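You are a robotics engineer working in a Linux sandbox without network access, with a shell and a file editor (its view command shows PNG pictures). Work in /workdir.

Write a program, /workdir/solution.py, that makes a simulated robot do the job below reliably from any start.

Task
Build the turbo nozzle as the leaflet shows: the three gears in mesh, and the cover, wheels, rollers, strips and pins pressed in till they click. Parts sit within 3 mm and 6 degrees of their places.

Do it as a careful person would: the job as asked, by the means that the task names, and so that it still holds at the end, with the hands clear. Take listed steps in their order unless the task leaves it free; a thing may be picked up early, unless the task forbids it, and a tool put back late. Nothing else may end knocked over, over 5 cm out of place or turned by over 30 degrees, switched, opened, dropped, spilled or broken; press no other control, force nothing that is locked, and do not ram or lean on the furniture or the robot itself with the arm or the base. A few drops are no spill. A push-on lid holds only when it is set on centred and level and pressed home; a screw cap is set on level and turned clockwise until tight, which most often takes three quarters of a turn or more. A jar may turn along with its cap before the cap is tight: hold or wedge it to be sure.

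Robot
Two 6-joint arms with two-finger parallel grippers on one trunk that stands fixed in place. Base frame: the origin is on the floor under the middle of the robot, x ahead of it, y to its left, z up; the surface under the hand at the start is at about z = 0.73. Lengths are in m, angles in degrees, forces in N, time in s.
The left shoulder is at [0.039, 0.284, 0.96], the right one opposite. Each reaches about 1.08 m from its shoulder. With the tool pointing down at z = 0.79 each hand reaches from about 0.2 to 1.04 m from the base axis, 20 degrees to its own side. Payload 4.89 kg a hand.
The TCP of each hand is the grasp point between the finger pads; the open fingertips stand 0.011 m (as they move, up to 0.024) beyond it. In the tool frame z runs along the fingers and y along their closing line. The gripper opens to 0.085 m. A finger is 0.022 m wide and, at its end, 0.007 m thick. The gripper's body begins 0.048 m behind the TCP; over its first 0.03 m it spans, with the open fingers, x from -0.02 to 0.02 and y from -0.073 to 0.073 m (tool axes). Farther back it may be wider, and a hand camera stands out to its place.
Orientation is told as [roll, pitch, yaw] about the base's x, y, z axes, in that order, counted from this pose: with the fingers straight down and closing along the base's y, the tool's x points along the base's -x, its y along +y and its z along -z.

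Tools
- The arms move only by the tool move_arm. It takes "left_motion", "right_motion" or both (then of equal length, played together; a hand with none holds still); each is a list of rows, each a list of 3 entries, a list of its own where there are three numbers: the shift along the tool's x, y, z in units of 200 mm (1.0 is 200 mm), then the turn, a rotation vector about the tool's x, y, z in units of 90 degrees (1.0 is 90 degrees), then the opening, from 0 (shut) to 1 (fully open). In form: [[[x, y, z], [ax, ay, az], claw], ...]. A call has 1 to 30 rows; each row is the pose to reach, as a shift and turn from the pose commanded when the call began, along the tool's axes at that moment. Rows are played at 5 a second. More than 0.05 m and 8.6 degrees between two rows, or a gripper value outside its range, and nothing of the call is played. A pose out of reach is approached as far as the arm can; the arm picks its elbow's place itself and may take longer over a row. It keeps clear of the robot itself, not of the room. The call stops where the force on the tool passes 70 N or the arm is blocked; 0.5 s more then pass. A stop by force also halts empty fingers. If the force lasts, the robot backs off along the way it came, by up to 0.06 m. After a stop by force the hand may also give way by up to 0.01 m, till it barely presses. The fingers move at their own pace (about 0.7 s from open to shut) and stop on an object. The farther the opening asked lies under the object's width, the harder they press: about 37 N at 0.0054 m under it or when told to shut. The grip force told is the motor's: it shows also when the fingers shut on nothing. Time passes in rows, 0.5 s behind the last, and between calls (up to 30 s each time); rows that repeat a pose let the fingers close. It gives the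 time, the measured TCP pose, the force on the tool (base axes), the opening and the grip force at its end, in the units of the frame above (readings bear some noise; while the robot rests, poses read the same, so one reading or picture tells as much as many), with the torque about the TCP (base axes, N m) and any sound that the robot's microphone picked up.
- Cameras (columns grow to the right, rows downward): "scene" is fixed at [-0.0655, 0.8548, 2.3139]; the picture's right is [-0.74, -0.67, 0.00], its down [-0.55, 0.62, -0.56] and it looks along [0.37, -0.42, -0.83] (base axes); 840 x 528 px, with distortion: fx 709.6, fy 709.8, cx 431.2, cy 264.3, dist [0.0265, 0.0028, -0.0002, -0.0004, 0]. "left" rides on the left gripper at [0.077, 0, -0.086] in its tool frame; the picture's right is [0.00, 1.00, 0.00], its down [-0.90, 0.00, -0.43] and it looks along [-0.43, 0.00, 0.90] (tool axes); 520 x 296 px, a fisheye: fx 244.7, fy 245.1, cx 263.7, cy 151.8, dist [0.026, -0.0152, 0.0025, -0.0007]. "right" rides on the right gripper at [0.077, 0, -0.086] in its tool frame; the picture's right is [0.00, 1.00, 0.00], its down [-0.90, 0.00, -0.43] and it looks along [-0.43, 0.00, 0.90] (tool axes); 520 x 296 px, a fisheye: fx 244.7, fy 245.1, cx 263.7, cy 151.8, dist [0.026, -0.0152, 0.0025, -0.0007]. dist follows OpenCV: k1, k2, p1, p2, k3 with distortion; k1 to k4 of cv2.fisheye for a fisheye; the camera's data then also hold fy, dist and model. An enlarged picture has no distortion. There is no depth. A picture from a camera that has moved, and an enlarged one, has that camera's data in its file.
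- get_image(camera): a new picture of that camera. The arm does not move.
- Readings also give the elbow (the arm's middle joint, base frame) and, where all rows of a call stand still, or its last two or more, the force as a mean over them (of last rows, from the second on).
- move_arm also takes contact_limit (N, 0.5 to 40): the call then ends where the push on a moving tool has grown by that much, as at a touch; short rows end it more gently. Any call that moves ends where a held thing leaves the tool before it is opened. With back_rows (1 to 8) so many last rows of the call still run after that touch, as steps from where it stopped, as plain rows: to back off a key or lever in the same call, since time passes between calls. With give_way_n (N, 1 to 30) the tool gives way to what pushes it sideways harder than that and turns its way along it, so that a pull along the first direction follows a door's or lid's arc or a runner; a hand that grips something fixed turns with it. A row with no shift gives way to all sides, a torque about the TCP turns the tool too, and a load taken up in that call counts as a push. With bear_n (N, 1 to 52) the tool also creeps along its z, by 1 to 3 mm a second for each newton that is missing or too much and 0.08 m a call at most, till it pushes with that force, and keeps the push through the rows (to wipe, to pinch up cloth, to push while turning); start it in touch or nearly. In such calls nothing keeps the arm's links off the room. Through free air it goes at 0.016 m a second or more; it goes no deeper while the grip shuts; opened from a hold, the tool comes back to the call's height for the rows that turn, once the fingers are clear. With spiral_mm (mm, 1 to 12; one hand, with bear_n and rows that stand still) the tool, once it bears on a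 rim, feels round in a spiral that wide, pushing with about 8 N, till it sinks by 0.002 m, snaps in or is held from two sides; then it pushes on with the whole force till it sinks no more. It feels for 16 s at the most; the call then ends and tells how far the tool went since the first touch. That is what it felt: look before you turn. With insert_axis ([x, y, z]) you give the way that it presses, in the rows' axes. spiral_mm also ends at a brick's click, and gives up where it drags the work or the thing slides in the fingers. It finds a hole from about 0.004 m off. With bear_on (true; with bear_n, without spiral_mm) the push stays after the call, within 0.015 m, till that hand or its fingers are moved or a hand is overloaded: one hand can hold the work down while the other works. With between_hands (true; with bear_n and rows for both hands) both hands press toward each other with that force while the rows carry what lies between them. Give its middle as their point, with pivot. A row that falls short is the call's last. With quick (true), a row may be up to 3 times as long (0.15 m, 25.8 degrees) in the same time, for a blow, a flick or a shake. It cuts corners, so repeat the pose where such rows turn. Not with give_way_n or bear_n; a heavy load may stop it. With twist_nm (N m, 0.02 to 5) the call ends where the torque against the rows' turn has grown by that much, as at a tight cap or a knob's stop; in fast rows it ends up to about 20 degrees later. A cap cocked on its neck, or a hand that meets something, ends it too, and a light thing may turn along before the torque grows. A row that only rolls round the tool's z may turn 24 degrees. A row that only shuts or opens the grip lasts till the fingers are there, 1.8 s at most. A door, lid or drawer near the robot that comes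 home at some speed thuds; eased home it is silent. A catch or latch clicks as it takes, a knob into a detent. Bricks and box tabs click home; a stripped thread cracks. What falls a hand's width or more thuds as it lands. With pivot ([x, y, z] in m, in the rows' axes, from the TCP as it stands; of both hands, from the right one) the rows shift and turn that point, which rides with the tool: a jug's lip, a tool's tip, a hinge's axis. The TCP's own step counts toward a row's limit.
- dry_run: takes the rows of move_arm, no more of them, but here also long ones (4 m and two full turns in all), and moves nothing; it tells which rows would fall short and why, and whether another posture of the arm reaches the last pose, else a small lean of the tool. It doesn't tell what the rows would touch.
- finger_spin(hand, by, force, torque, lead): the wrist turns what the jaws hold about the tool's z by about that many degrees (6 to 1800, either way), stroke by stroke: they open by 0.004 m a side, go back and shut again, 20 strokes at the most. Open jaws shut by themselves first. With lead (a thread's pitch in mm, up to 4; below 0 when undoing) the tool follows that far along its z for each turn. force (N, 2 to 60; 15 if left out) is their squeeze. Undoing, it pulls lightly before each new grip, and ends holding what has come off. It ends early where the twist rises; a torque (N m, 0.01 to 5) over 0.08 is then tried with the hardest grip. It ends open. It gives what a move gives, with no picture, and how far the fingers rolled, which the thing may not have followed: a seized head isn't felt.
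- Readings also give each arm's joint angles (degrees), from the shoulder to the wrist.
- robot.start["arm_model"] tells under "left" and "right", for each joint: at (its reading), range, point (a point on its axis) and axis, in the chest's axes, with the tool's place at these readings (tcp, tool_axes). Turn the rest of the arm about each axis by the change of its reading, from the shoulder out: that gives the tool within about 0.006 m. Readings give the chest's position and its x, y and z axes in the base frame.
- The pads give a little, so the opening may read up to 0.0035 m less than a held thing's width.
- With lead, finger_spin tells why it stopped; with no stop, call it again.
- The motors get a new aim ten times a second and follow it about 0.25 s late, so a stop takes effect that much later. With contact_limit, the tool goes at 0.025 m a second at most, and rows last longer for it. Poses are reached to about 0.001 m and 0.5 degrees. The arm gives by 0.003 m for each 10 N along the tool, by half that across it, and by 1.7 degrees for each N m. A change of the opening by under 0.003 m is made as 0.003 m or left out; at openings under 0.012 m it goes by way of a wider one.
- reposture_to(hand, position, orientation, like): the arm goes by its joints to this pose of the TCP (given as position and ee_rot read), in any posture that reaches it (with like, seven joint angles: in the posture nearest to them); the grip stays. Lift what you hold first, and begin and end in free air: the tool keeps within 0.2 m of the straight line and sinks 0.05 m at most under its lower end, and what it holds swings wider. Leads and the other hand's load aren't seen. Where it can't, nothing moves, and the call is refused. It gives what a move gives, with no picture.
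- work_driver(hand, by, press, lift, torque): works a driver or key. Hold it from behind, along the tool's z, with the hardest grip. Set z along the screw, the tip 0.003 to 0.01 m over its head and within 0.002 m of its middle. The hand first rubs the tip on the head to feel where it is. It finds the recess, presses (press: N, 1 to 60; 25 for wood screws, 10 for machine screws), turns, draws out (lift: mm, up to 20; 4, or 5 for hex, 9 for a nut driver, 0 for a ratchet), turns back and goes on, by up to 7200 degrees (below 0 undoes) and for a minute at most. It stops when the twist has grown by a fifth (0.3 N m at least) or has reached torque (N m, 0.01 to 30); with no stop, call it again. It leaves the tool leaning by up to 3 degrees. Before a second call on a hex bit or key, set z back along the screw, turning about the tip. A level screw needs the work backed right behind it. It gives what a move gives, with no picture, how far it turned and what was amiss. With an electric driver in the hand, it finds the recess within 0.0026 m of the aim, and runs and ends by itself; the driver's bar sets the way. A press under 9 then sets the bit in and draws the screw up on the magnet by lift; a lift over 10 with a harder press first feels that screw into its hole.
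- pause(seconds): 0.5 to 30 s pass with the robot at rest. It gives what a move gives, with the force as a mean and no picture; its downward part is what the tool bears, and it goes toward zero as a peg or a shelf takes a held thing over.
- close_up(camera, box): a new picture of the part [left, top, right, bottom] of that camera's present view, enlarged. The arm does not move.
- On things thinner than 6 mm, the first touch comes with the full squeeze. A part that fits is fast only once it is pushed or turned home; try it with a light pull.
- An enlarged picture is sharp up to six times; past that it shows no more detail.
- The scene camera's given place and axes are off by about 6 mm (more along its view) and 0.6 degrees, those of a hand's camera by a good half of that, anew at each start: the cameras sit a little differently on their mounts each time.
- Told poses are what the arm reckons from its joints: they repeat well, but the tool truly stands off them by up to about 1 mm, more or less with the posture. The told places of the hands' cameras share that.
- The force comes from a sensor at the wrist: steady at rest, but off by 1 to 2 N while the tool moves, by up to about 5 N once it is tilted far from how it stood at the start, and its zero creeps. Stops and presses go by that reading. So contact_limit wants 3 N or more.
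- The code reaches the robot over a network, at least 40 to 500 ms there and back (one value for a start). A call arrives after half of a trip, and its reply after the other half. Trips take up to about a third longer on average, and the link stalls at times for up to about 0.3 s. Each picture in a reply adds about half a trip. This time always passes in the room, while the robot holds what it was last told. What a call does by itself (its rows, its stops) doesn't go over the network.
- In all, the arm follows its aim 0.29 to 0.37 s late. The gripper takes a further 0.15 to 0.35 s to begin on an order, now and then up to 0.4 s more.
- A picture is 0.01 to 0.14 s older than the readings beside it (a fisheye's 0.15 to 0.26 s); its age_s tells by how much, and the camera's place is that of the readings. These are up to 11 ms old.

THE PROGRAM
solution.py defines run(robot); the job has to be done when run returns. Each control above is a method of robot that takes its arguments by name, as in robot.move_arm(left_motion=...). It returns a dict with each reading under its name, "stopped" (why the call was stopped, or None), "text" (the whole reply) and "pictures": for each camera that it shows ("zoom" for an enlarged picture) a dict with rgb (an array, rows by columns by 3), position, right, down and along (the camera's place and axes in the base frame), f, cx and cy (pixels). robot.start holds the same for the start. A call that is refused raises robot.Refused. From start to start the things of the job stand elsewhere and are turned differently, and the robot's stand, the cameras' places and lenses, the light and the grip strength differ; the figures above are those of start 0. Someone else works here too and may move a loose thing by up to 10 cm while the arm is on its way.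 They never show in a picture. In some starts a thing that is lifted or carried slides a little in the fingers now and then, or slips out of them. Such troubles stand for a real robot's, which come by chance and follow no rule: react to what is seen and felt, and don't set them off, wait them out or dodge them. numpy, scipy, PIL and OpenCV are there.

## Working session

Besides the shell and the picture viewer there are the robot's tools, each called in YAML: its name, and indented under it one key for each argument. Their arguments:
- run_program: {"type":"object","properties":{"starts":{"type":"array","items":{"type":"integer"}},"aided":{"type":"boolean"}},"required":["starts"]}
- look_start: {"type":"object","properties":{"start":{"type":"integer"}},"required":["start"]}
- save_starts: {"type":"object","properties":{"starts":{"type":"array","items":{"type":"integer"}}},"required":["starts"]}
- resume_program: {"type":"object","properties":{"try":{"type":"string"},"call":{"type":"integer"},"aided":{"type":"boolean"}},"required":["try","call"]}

Start 0 reads:
time: 0.0
left_position: [0.5187, 0.2126, 0.9988]
left_ee_rot: [0.0, 0.0, 0.0]
left_contact_force: [0.0, 0.0, 0.0]
left_wrist_torque: [0.0, 0.0, 0.0]
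left_gripper_width: 0.0851
left_grasp_force: 0.1
left_joint angles: [8.9, 2.8, 0.0, 108.8, 111.6, 90.0, 8.9]
left_elbow: [0.079, 0.4099, 1.3849]
right_position: [0.547, -0.123, 0.9938]
right_ee_rot: [0.0, 0.0, 0.0]
right_contact_force: [0.0, 0.0, 0.0]
right_wrist_torque: [0.0, 0.0, 0.0]
right_gripper_width: 0.0851
right_grasp_force: 0.0
right_joint angles: [17.8, 12.0, 0.0, 98.9, 110.9, 90.0, 17.8]
right_elbow: [0.1419, -0.3859, 1.3759]
chest position: [0.0001, 0.0, 0.9602]
chest axes: [[1.0, 0.0, 0.0], [0.0, 1.0, 0.0], [0.0, 0.0, 1.0]]
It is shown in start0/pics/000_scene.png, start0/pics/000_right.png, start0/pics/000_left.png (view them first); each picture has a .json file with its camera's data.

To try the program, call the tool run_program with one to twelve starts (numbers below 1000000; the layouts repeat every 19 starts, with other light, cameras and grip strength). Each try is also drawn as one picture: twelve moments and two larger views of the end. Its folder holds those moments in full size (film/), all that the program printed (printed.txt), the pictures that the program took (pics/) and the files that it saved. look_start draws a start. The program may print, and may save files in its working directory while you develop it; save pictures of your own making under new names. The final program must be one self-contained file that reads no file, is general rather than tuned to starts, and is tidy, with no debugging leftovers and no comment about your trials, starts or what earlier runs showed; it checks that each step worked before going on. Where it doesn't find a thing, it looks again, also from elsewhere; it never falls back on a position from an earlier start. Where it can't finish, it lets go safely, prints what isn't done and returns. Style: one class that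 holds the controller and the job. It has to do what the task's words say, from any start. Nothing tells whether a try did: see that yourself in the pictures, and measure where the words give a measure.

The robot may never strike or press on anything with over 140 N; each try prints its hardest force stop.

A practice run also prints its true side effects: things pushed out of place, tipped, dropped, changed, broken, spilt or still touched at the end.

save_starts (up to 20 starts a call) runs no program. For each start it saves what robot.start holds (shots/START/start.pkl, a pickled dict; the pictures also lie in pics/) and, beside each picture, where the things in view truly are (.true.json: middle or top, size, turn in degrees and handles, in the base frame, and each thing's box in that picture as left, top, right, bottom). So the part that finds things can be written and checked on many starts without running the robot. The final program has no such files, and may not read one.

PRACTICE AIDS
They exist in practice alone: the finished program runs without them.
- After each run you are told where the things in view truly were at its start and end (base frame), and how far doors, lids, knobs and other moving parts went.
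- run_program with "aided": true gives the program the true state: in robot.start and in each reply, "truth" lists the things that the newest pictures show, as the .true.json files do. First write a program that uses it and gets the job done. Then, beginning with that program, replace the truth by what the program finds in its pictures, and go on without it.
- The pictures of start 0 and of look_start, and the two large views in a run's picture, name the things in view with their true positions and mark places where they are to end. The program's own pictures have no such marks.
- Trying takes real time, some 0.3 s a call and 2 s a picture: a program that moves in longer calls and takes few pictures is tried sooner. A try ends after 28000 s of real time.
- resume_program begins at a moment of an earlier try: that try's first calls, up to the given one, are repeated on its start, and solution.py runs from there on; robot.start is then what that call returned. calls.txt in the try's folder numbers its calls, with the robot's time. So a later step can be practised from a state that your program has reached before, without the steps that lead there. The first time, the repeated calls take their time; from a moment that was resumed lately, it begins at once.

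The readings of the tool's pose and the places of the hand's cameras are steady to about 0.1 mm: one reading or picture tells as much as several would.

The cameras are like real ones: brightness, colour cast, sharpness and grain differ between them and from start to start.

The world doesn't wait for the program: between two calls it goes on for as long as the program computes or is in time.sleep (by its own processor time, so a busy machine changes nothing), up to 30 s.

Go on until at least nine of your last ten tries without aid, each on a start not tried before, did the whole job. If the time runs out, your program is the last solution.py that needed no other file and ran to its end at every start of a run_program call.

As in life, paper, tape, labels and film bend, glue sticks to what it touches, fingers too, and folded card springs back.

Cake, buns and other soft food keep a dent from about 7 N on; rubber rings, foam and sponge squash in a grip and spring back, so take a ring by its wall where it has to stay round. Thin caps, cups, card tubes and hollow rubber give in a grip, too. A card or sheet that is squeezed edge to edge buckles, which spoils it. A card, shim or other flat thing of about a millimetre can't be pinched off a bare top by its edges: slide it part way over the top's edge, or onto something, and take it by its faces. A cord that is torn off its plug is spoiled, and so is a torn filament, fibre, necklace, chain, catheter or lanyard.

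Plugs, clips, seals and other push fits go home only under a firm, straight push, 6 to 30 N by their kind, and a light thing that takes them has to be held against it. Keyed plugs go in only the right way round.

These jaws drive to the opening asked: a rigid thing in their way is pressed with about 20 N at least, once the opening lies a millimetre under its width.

```bash
cd /workdir; ls -laR . | head -50; nproc; free -g; python3 -c "import cv2, numpy, scipy; print(cv2.__version__, numpy.__version__, scipy.__version__)"; pip list 2>/dev/null
```

```text
.:
total 16
drwxr-xr-x  4 agent agent 4096 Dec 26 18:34 .
drwxr-xr-x 22 root  root  4096 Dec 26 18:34 ..
drwxr-xr-x  2 agent agent 4096 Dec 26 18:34 pics
drwxr-xr-x  3 agent agent 4096 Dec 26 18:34 start0

./pics:
total 8
drwxr-xr-x 2 agent agent 4096 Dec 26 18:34 .
drwxr-xr-x 4 agent agent 4096 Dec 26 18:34 ..

./start0:
total 12
drwxr-xr-x 3 agent agent 4096 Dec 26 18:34 .
drwxr-xr-x 4 agent agent 4096 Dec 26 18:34 ..
drwxr-xr-x 2 agent agent 4096 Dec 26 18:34 pics

./start0/pics:
total 1132
drwxr-xr-x 2 agent agent   4096 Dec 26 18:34 .
drwxr-xr-x 3 agent agent   4096 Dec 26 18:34 ..
-rw-r--r-- 1 agent agent    273 Jan  1  1970 000_left.json
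-rw-r--r-- 1 agent agent 212881 Jan  1  1970 000_left.png
-rw-r--r-- 1 agent agent    272 Jan  1  1970 000_right.json
-rw-r--r-- 1 agent agent 216416 Jan  1  1970 000_right.png
-rw-r--r-- 1 agent agent    279 Jan  1  1970 000_scene.json
-rw-r--r-- 1 agent agent 707720 Jan  1  1970 000_scene.png
2
               total        used        free      shared  buff/cache   available
Mem:               3           0           3           0           0           3
Swap:              0           0           0
4.12.0 2.3.5 1.16.1
```

View /workdir/start0/pics/000_scene.png

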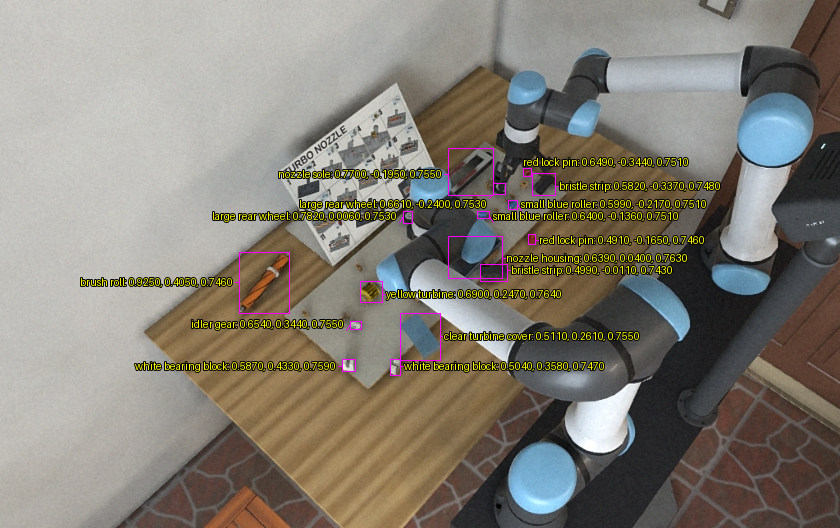

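View /workdir/start0/pics/000_right.png

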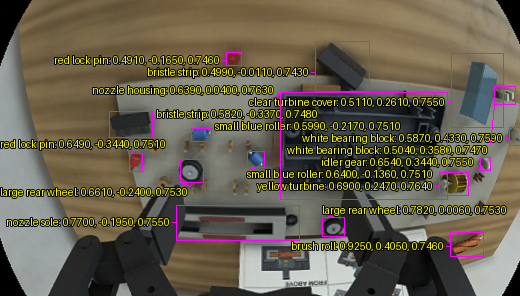

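View /workdir/start0/pics/000_left.png

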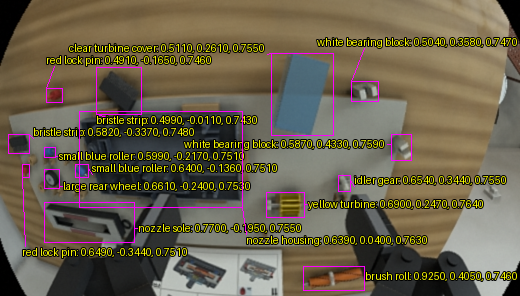

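save_starts:
  starts: [0,1,2,3,4,5,6,7,8,9,10,11,12,13,14,15,16,17,18]

```text
shots/0: start.pkl, pics/000_scene.true.json, pics/000_right.true.json, pics/000_left.true.json
shots/1: start.pkl, pics/000_scene.true.json, pics/000_right.true.json, pics/000_left.true.json
shots/2: start.pkl, pics/000_scene.true.json, pics/000_right.true.json, pics/000_left.true.json
shots/3: start.pkl, pics/000_scene.true.json, pics/000_right.true.json, pics/000_left.true.json
shots/4: start.pkl, pics/000_scene.true.json, pics/000_right.true.json, pics/000_left.true.json
shots/5: start.pkl, pics/000_scene.true.json, pics/000_right.true.json, pics/000_left.true.json
shots/6: start.pkl, pics/000_scene.true.json, pics/000_right.true.json, pics/000_left.true.json
shots/7: start.pkl, pics/000_scene.true.json, pics/000_right.true.json, pics/000_left.true.json
shots/8: start.pkl, pics/000_scene.true.json, pics/000_right.true.json, pics/000_left.true.json
shots/9: start.pkl, pics/000_scene.true.json, pics/000_right.true.json, pics/000_left.true.json
shots/10: start.pkl, pics/000_scene.true.json, pics/000_right.true.json, pics/000_left.true.json
shots/11: start.pkl, pics/000_scene.true.json, pics/000_right.true.json, pics/000_left.true.json
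shots/12: start.pkl, pics/000_scene.true.json, pics/000_right.true.json, pics/000_left.true.json
shots/13: start.pkl, pics/000_scene.true.json, pics/000_right.true.json, pics/000_left.true.json
shots/14: start.pkl, pics/000_scene.true.json, pics/000_right.true.json, pics/000_left.true.json
shots/15: start.pkl, pics/000_scene.true.json, pics/000_right.true.json, pics/000_left.true.json
shots/16: start.pkl, pics/000_scene.true.json, pics/000_right.true.json, pics/000_left.true.json
shots/17: start.pkl, pics/000_scene.true.json, pics/000_right.true.json, pics/000_left.true.json
shots/18: start.pkl, pics/000_scene.true.json, pics/000_right.true.json, pics/000_left.true.json
```

```bash
cd /workdir; cat start0/pics/*.json; ls -R shots | head -30
```

```text
{"position": [0.4406, 0.2118, 1.0846], "right": [-0.0001, 1.0, -0.0015], "down": [0.9023, 0.0008, 0.4311], "along": [0.4311, -0.0013, -0.9023], "f": 244.7, "cx": 263.7, "cy": 151.8, "fy": 245.1, "dist": [0.026, -0.0152, 0.0025, -0.0007], "model": "fisheye", "age_s": 0.177}{"position": [0.4711, -0.123, 1.079], "right": [-0.0005, 1.0, -0.0011], "down": [0.9026, 0.0009, 0.4305], "along": [0.4305, -0.0008, -0.9026], "f": 244.7, "cx": 263.7, "cy": 151.8, "fy": 245.1, "dist": [0.026, -0.0152, 0.0025, -0.0007], "model": "fisheye", "age_s": 0.173}{"position": [-0.0655, 0.8548, 2.3139], "right": [-0.7446, -0.6675, 0.0], "down": [-0.5541, 0.6181, -0.5577], "along": [0.3722, -0.4152, -0.8301], "f": 709.6, "cx": 431.2, "cy": 264.3, "fy": 709.8, "dist": [0.0265, 0.0028, -0.0002, -0.0004, 0], "model": "radial", "age_s": 0.016}shots:
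0
1
10
11
12
13
14
15
16
17
18
2
3
4
5
6
7
8
9

shots/0:
pics
start.pkl

shots/0/pics:
000_left.json
000_left.png
000_left.true.json
000_right.json
```

```bash
cd /workdir; cat shots/0/pics/000_scene.true.json; echo; python3 -c "
import pickle
d=pickle.load(open('shots/0/start.pkl','rb'))
for k,v in d.items():
    if k=='pictures':
        for c,p in v.items(): print(c,{a:(b if a!='rgb' else b.shape) for a,b in p.items()})
    else: print(k,':',v)
"
```

```text
{"time_s": 0.0, "things": [{"name": "white bearing block", "centre": [0.587, 0.433, 0.759], "size": [0.013, 0.026, 0.034], "yaw": -54.0, "tilt": 0, "foot_top_z": [0.742, 0.776], "box": [342, 359, 355, 371]}, {"name": "white bearing block", "centre": [0.504, 0.358, 0.747], "size": [0.013, 0.026, 0.034], "yaw": -161.0, "tilt": 0, "foot_top_z": [0.73, 0.764], "box": [390, 359, 400, 375]}, {"name": "brush roll", "centre": [0.925, 0.405, 0.746], "size": [0.206, 0.034, 0.034], "yaw": -78.0, "tilt": 9, "foot_top_z": [0.725, 0.767], "box": [239, 252, 289, 313]}, {"name": "idler gear", "centre": [0.654, 0.344, 0.755], "size": [0.019, 0.026, 0.026], "yaw": 116.0, "tilt": 9, "foot_top_z": [0.74, 0.77], "box": [350, 321, 361, 329]}, {"name": "yellow turbine", "centre": [0.69, 0.247, 0.764], "size": [0.061, 0.04, 0.04], "yaw": -90.0, "tilt": 0, "foot_top_z": [0.744, 0.784], "box": [360, 281, 382, 302]}, {"name": "nozzle sole", "centre": [0.77, -0.195, 0.755], "size": [0.269, 0.056, 0.026], "yaw": -90.0, "tilt": 0, "foot_top_z": [0.742, 0.768], "box": [448, 148, 493, 195]}, {"name": "large rear wheel", "centre": [0.782, 0.006, 0.753], "size": [0.023, 0.038, 0.038], "yaw": -157.0, "tilt": 90, "foot_top_z": [0.742, 0.765], "box": [403, 211, 412, 223]}, {"name": "small blue roller", "centre": [0.64, -0.136, 0.751], "size": [0.031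, 0.018, 0.018], "yaw": 40.0, "tilt": 1, "foot_top_z": [0.742, 0.76], "box": [477, 211, 489, 218]}, {"name": "bristle strip", "centre": [0.499, -0.011, 0.743], "size": [0.07, 0.012, 0.034], "yaw": -125.0, "tilt": 104, "foot_top_z": [0.727, 0.759], "box": [480, 264, 507, 281]}, {"name": "red lock pin", "centre": [0.491, -0.165, 0.746], "size": [0.018, 0.018, 0.032], "yaw": 169.0, "tilt": 180, "foot_top_z": [0.73, 0.762], "box": [528, 234, 535, 244]}, {"name": "large rear wheel", "centre": [0.661, -0.24, 0.753], "size": [0.023, 0.038, 0.038], "yaw": -157.0, "tilt": 90, "foot_top_z": [0.742, 0.765], "box": [493, 183, 505, 194]}, {"name": "small blue roller", "centre": [0.599, -0.217, 0.751], "size": [0.031, 0.018, 0.018], "yaw": 95.0, "tilt": 11, "foot_top_z": [0.74, 0.761], "box": [508, 200, 517, 209]}, {"name": "bristle strip", "centre": [0.582, -0.337, 0.748], "size": [0.07, 0.012, 0.034], "yaw": 94.0, "tilt": 90, "foot_top_z": [0.742, 0.754], "box": [532, 173, 555, 195]}, {"name": "red lock pin", "centre": [0.649, -0.344, 0.751], "size": [0.018, 0.018, 0.032], "yaw": 58.0, "tilt": 90, "foot_top_z": [0.741, 0.761], "box": [523, 168, 531, 176]}, {"name": "clear turbine cover", "centre": [0.511, 0.261, 0.755], "size": [0.1, 0.052, 0.033], "yaw": 167.0, "tilt": 9, "foot_top_z": [0.73, 0.78], "box": [400, 313, 440, 360]}, {"name": "nozzle housing", "centre": [0.639, 0.04, 0.763], "size": [0.272, 0.2, 0.043], "yaw": -90.0, "tilt": 0, "foot_top_z": [0.742, 0.785], "box": [448, 236, 502, 278]}]}
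stopped : None
text : time: 0.0
left_position: [0.5187, 0.2126, 0.9988]
left_ee_rot: [0.0, 0.0, 0.0]
left_contact_force: [0.0, 0.0, 0.0]
left_wrist_torque: [0.0, 0.0, 0.0]
left_gripper_width: 0.0851
left_grasp_force: 0.1
left_joint angles: [8.9, 2.8, 0.0, 108.8, 111.6, 90.0, 8.9]
left_elbow: [0.079, 0.4099, 1.3849]
right_position: [0.547, -0.123, 0.9938]
right_ee_rot: [0.0, 0.0, 0.0]
right_contact_force: [0.0, 0.0, 0.0]
right_wrist_torque: [0.0, 0.0, 0.0]
right_gripper_width: 0.0851
right_grasp_force: 0.0
right_joint angles: [17.8, 12.0, 0.0, 98.9, 110.9, 90.0, 17.8]
right_elbow: [0.1419, -0.3859, 1.3759]
chest position: [0.0001, 0.0, 0.9602]
chest axes: [[1.0, 0.0, 0.0], [0.0, 1.0, 0.0], [0.0, 0.0, 1.0]]
time : 0.0
left_position : [0.5187, 0.2126, 0.9988]
left_ee_rot : [0.0, 0.0, 0.0]
left_contact_force : [0.0, 0.0, 0.0]
left_wrist_torque : [0.0, 0.0, 0.0]
left_gripper_width : 0.0851
left_grasp_force : 0.1
left_joint angles : [8.9, 2.8, 0.0, 108.8, 111.6, 90.0, 8.9]
left_elbow : [0.079, 0.4099, 1.3849]
right_position : [0.547, -0.123, 0.9938]
right_ee_rot : [0.0, 0.0, 0.0]
right_contact_force : [0.0, 0.0, 0.0]
right_wrist_torque : [0.0, 0.0, 0.0]
right_gripper_width : 0.0851
right_grasp_force : 0.0
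right_joint angles : [17.8, 12.0, 0.0, 98.9, 110.9, 90.0, 17.8]
right_elbow : [0.1419, -0.3859, 1.3759]
chest position : [0.0001, 0.0, 0.9602]
chest axes : [[1.0, 0.0, 0.0], [0.0, 1.0, 0.0], [0.0, 0.0, 1.0]]
scene {'position': array([-0.0655,  0.8548,  2.3139]), 'right': array([-0.7446, -0.6675,  0.    ]), 'down': array([-0.5541,  0.6181, -0.5577]), 'along': array([ 0.3722, -0.4152, -0.8301]), 'f': 709.6, 'cx': 431.2, 'cy': 264.3, 'fy': 709.8, 'dist': array([ 0.0265,  0.0028, -0.0002, -0.0004,  0.    ]), 'model': 'radial', 'age_s': 0.016, 'rgb': (528, 840, 3)}
right {'position': array([ 0.4711, -0.123 ,  1.079 ]), 'right': array([-5.0e-04,  1.0e+00, -1.1e-03]), 'down': array([9.026e-01, 9.000e-04, 4.305e-01]), 'along': array([ 4.305e-01, -8.000e-04, -9.026e-01]), 'f': 244.7, 'cx': 263.7, 'cy': 151.8, 'fy': 245.1, 'dist': array([ 0.026 , -0.0152,  0.0025, -0.0007]), 'model': 'fisheye', 'age_s': 0.173, 'rgb': (296, 520, 3)}
left {'position': array([0.4406, 0.2118, 1.0846]), 'right': array([-1.0e-04,  1.0e+00, -1.5e-03]), 'down': array([9.023e-01, 8.000e-04, 4.311e-01]), 'along': array([ 0.4311, -0.0013, -0.9023]), 'f': 244.7, 'cx': 263.7, 'cy': 151.8, 'fy': 245.1, 'dist': array([ 0.026 , -0.0152,  0.0025, -0.0007]), 'model': 'fisheye', 'age_s': 0.177, 'rgb': (296, 520, 3)}
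arm_model : {'left': {'at': [8.9, 2.76, 0.0, 108.76, 111.56, 89.99, 8.91], 'range': [[-170.0, 170.0], [-95.0, 112.0], [0.0, 0.0], [2.0, 164.0], [-66.0, 273.0], [-170.0, 170.0], [-175.0, 175.0]], 'point': [[0.06, 0.42, 0.0], [0.0387, 0.2837, 0.0], [0.0387, 0.2837, 0.0], [0.0792, 0.4099, 0.4245], [0.4395, 0.3535, 0.2807], [0.4198, 0.228, 0.2807], [0.5187, 0.2125, 0.1808]], 'axis': [[0.0, 0.0, -1.0], [0.1547, 0.988, 0.0], [0.0, 0.0, 0.0], [0.1547, 0.988, 0.0], [-0.1547, -0.988, 0.0], [0.988, -0.1547, 0.0008], [-0.0007, 0.0004, 1.0]], 'slides': [False, False, False, False, False, False, False], 'tcp': [0.5188, 0.2125, 0.0387], 'tool_axes': [[-1.0, -0.0001, -0.0007], [-0.0001, 1.0, -0.0004], [0.0007, -0.0004, -1.0]]}, 'right': {'at': [17.83, 12.01, 0.0, 98.93, 110.93, 90.0, 17.81], 'range': [[-170.0, 170.0], [-95.0, 112.0], [0.0, 0.0], [2.0, 164.0], [-66.0, 273.0], [-170.0, 170.0], [-175.0, 175.0]], 'point': [[0.06, -0.42, 0.0], [0.0178, -0.2886, 0.0], [0.0178, -0.2886, 0.0], [0.1421, -0.3863, 0.4157], [0.4906, -0.2742, 0.2756], [0.4517, -0.1533, 0.2756], [0.5469, -0.1227, 0.1756]], 'axis': [[0.0, 0.0, 1.0], [-0.3061, 0.952, 0.0], [0.0, 0.0, 0.0], [-0.3061, 0.952, 0.0], [0.3061, -0.952, 0.0], [-0.952, -0.3061, 0.0001], [-0.0001, 0.0, -1.0]], 'slides': [False, False, False, False, False, False, False], 'tcp': [0.5469, -0.1227, 0.0335], 'tool_axes': [[-1.0, -0.0002, 0.0001], [-0.0002, 1.0, 0.0], [-0.0001, 0.0, -1.0]]}}
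```

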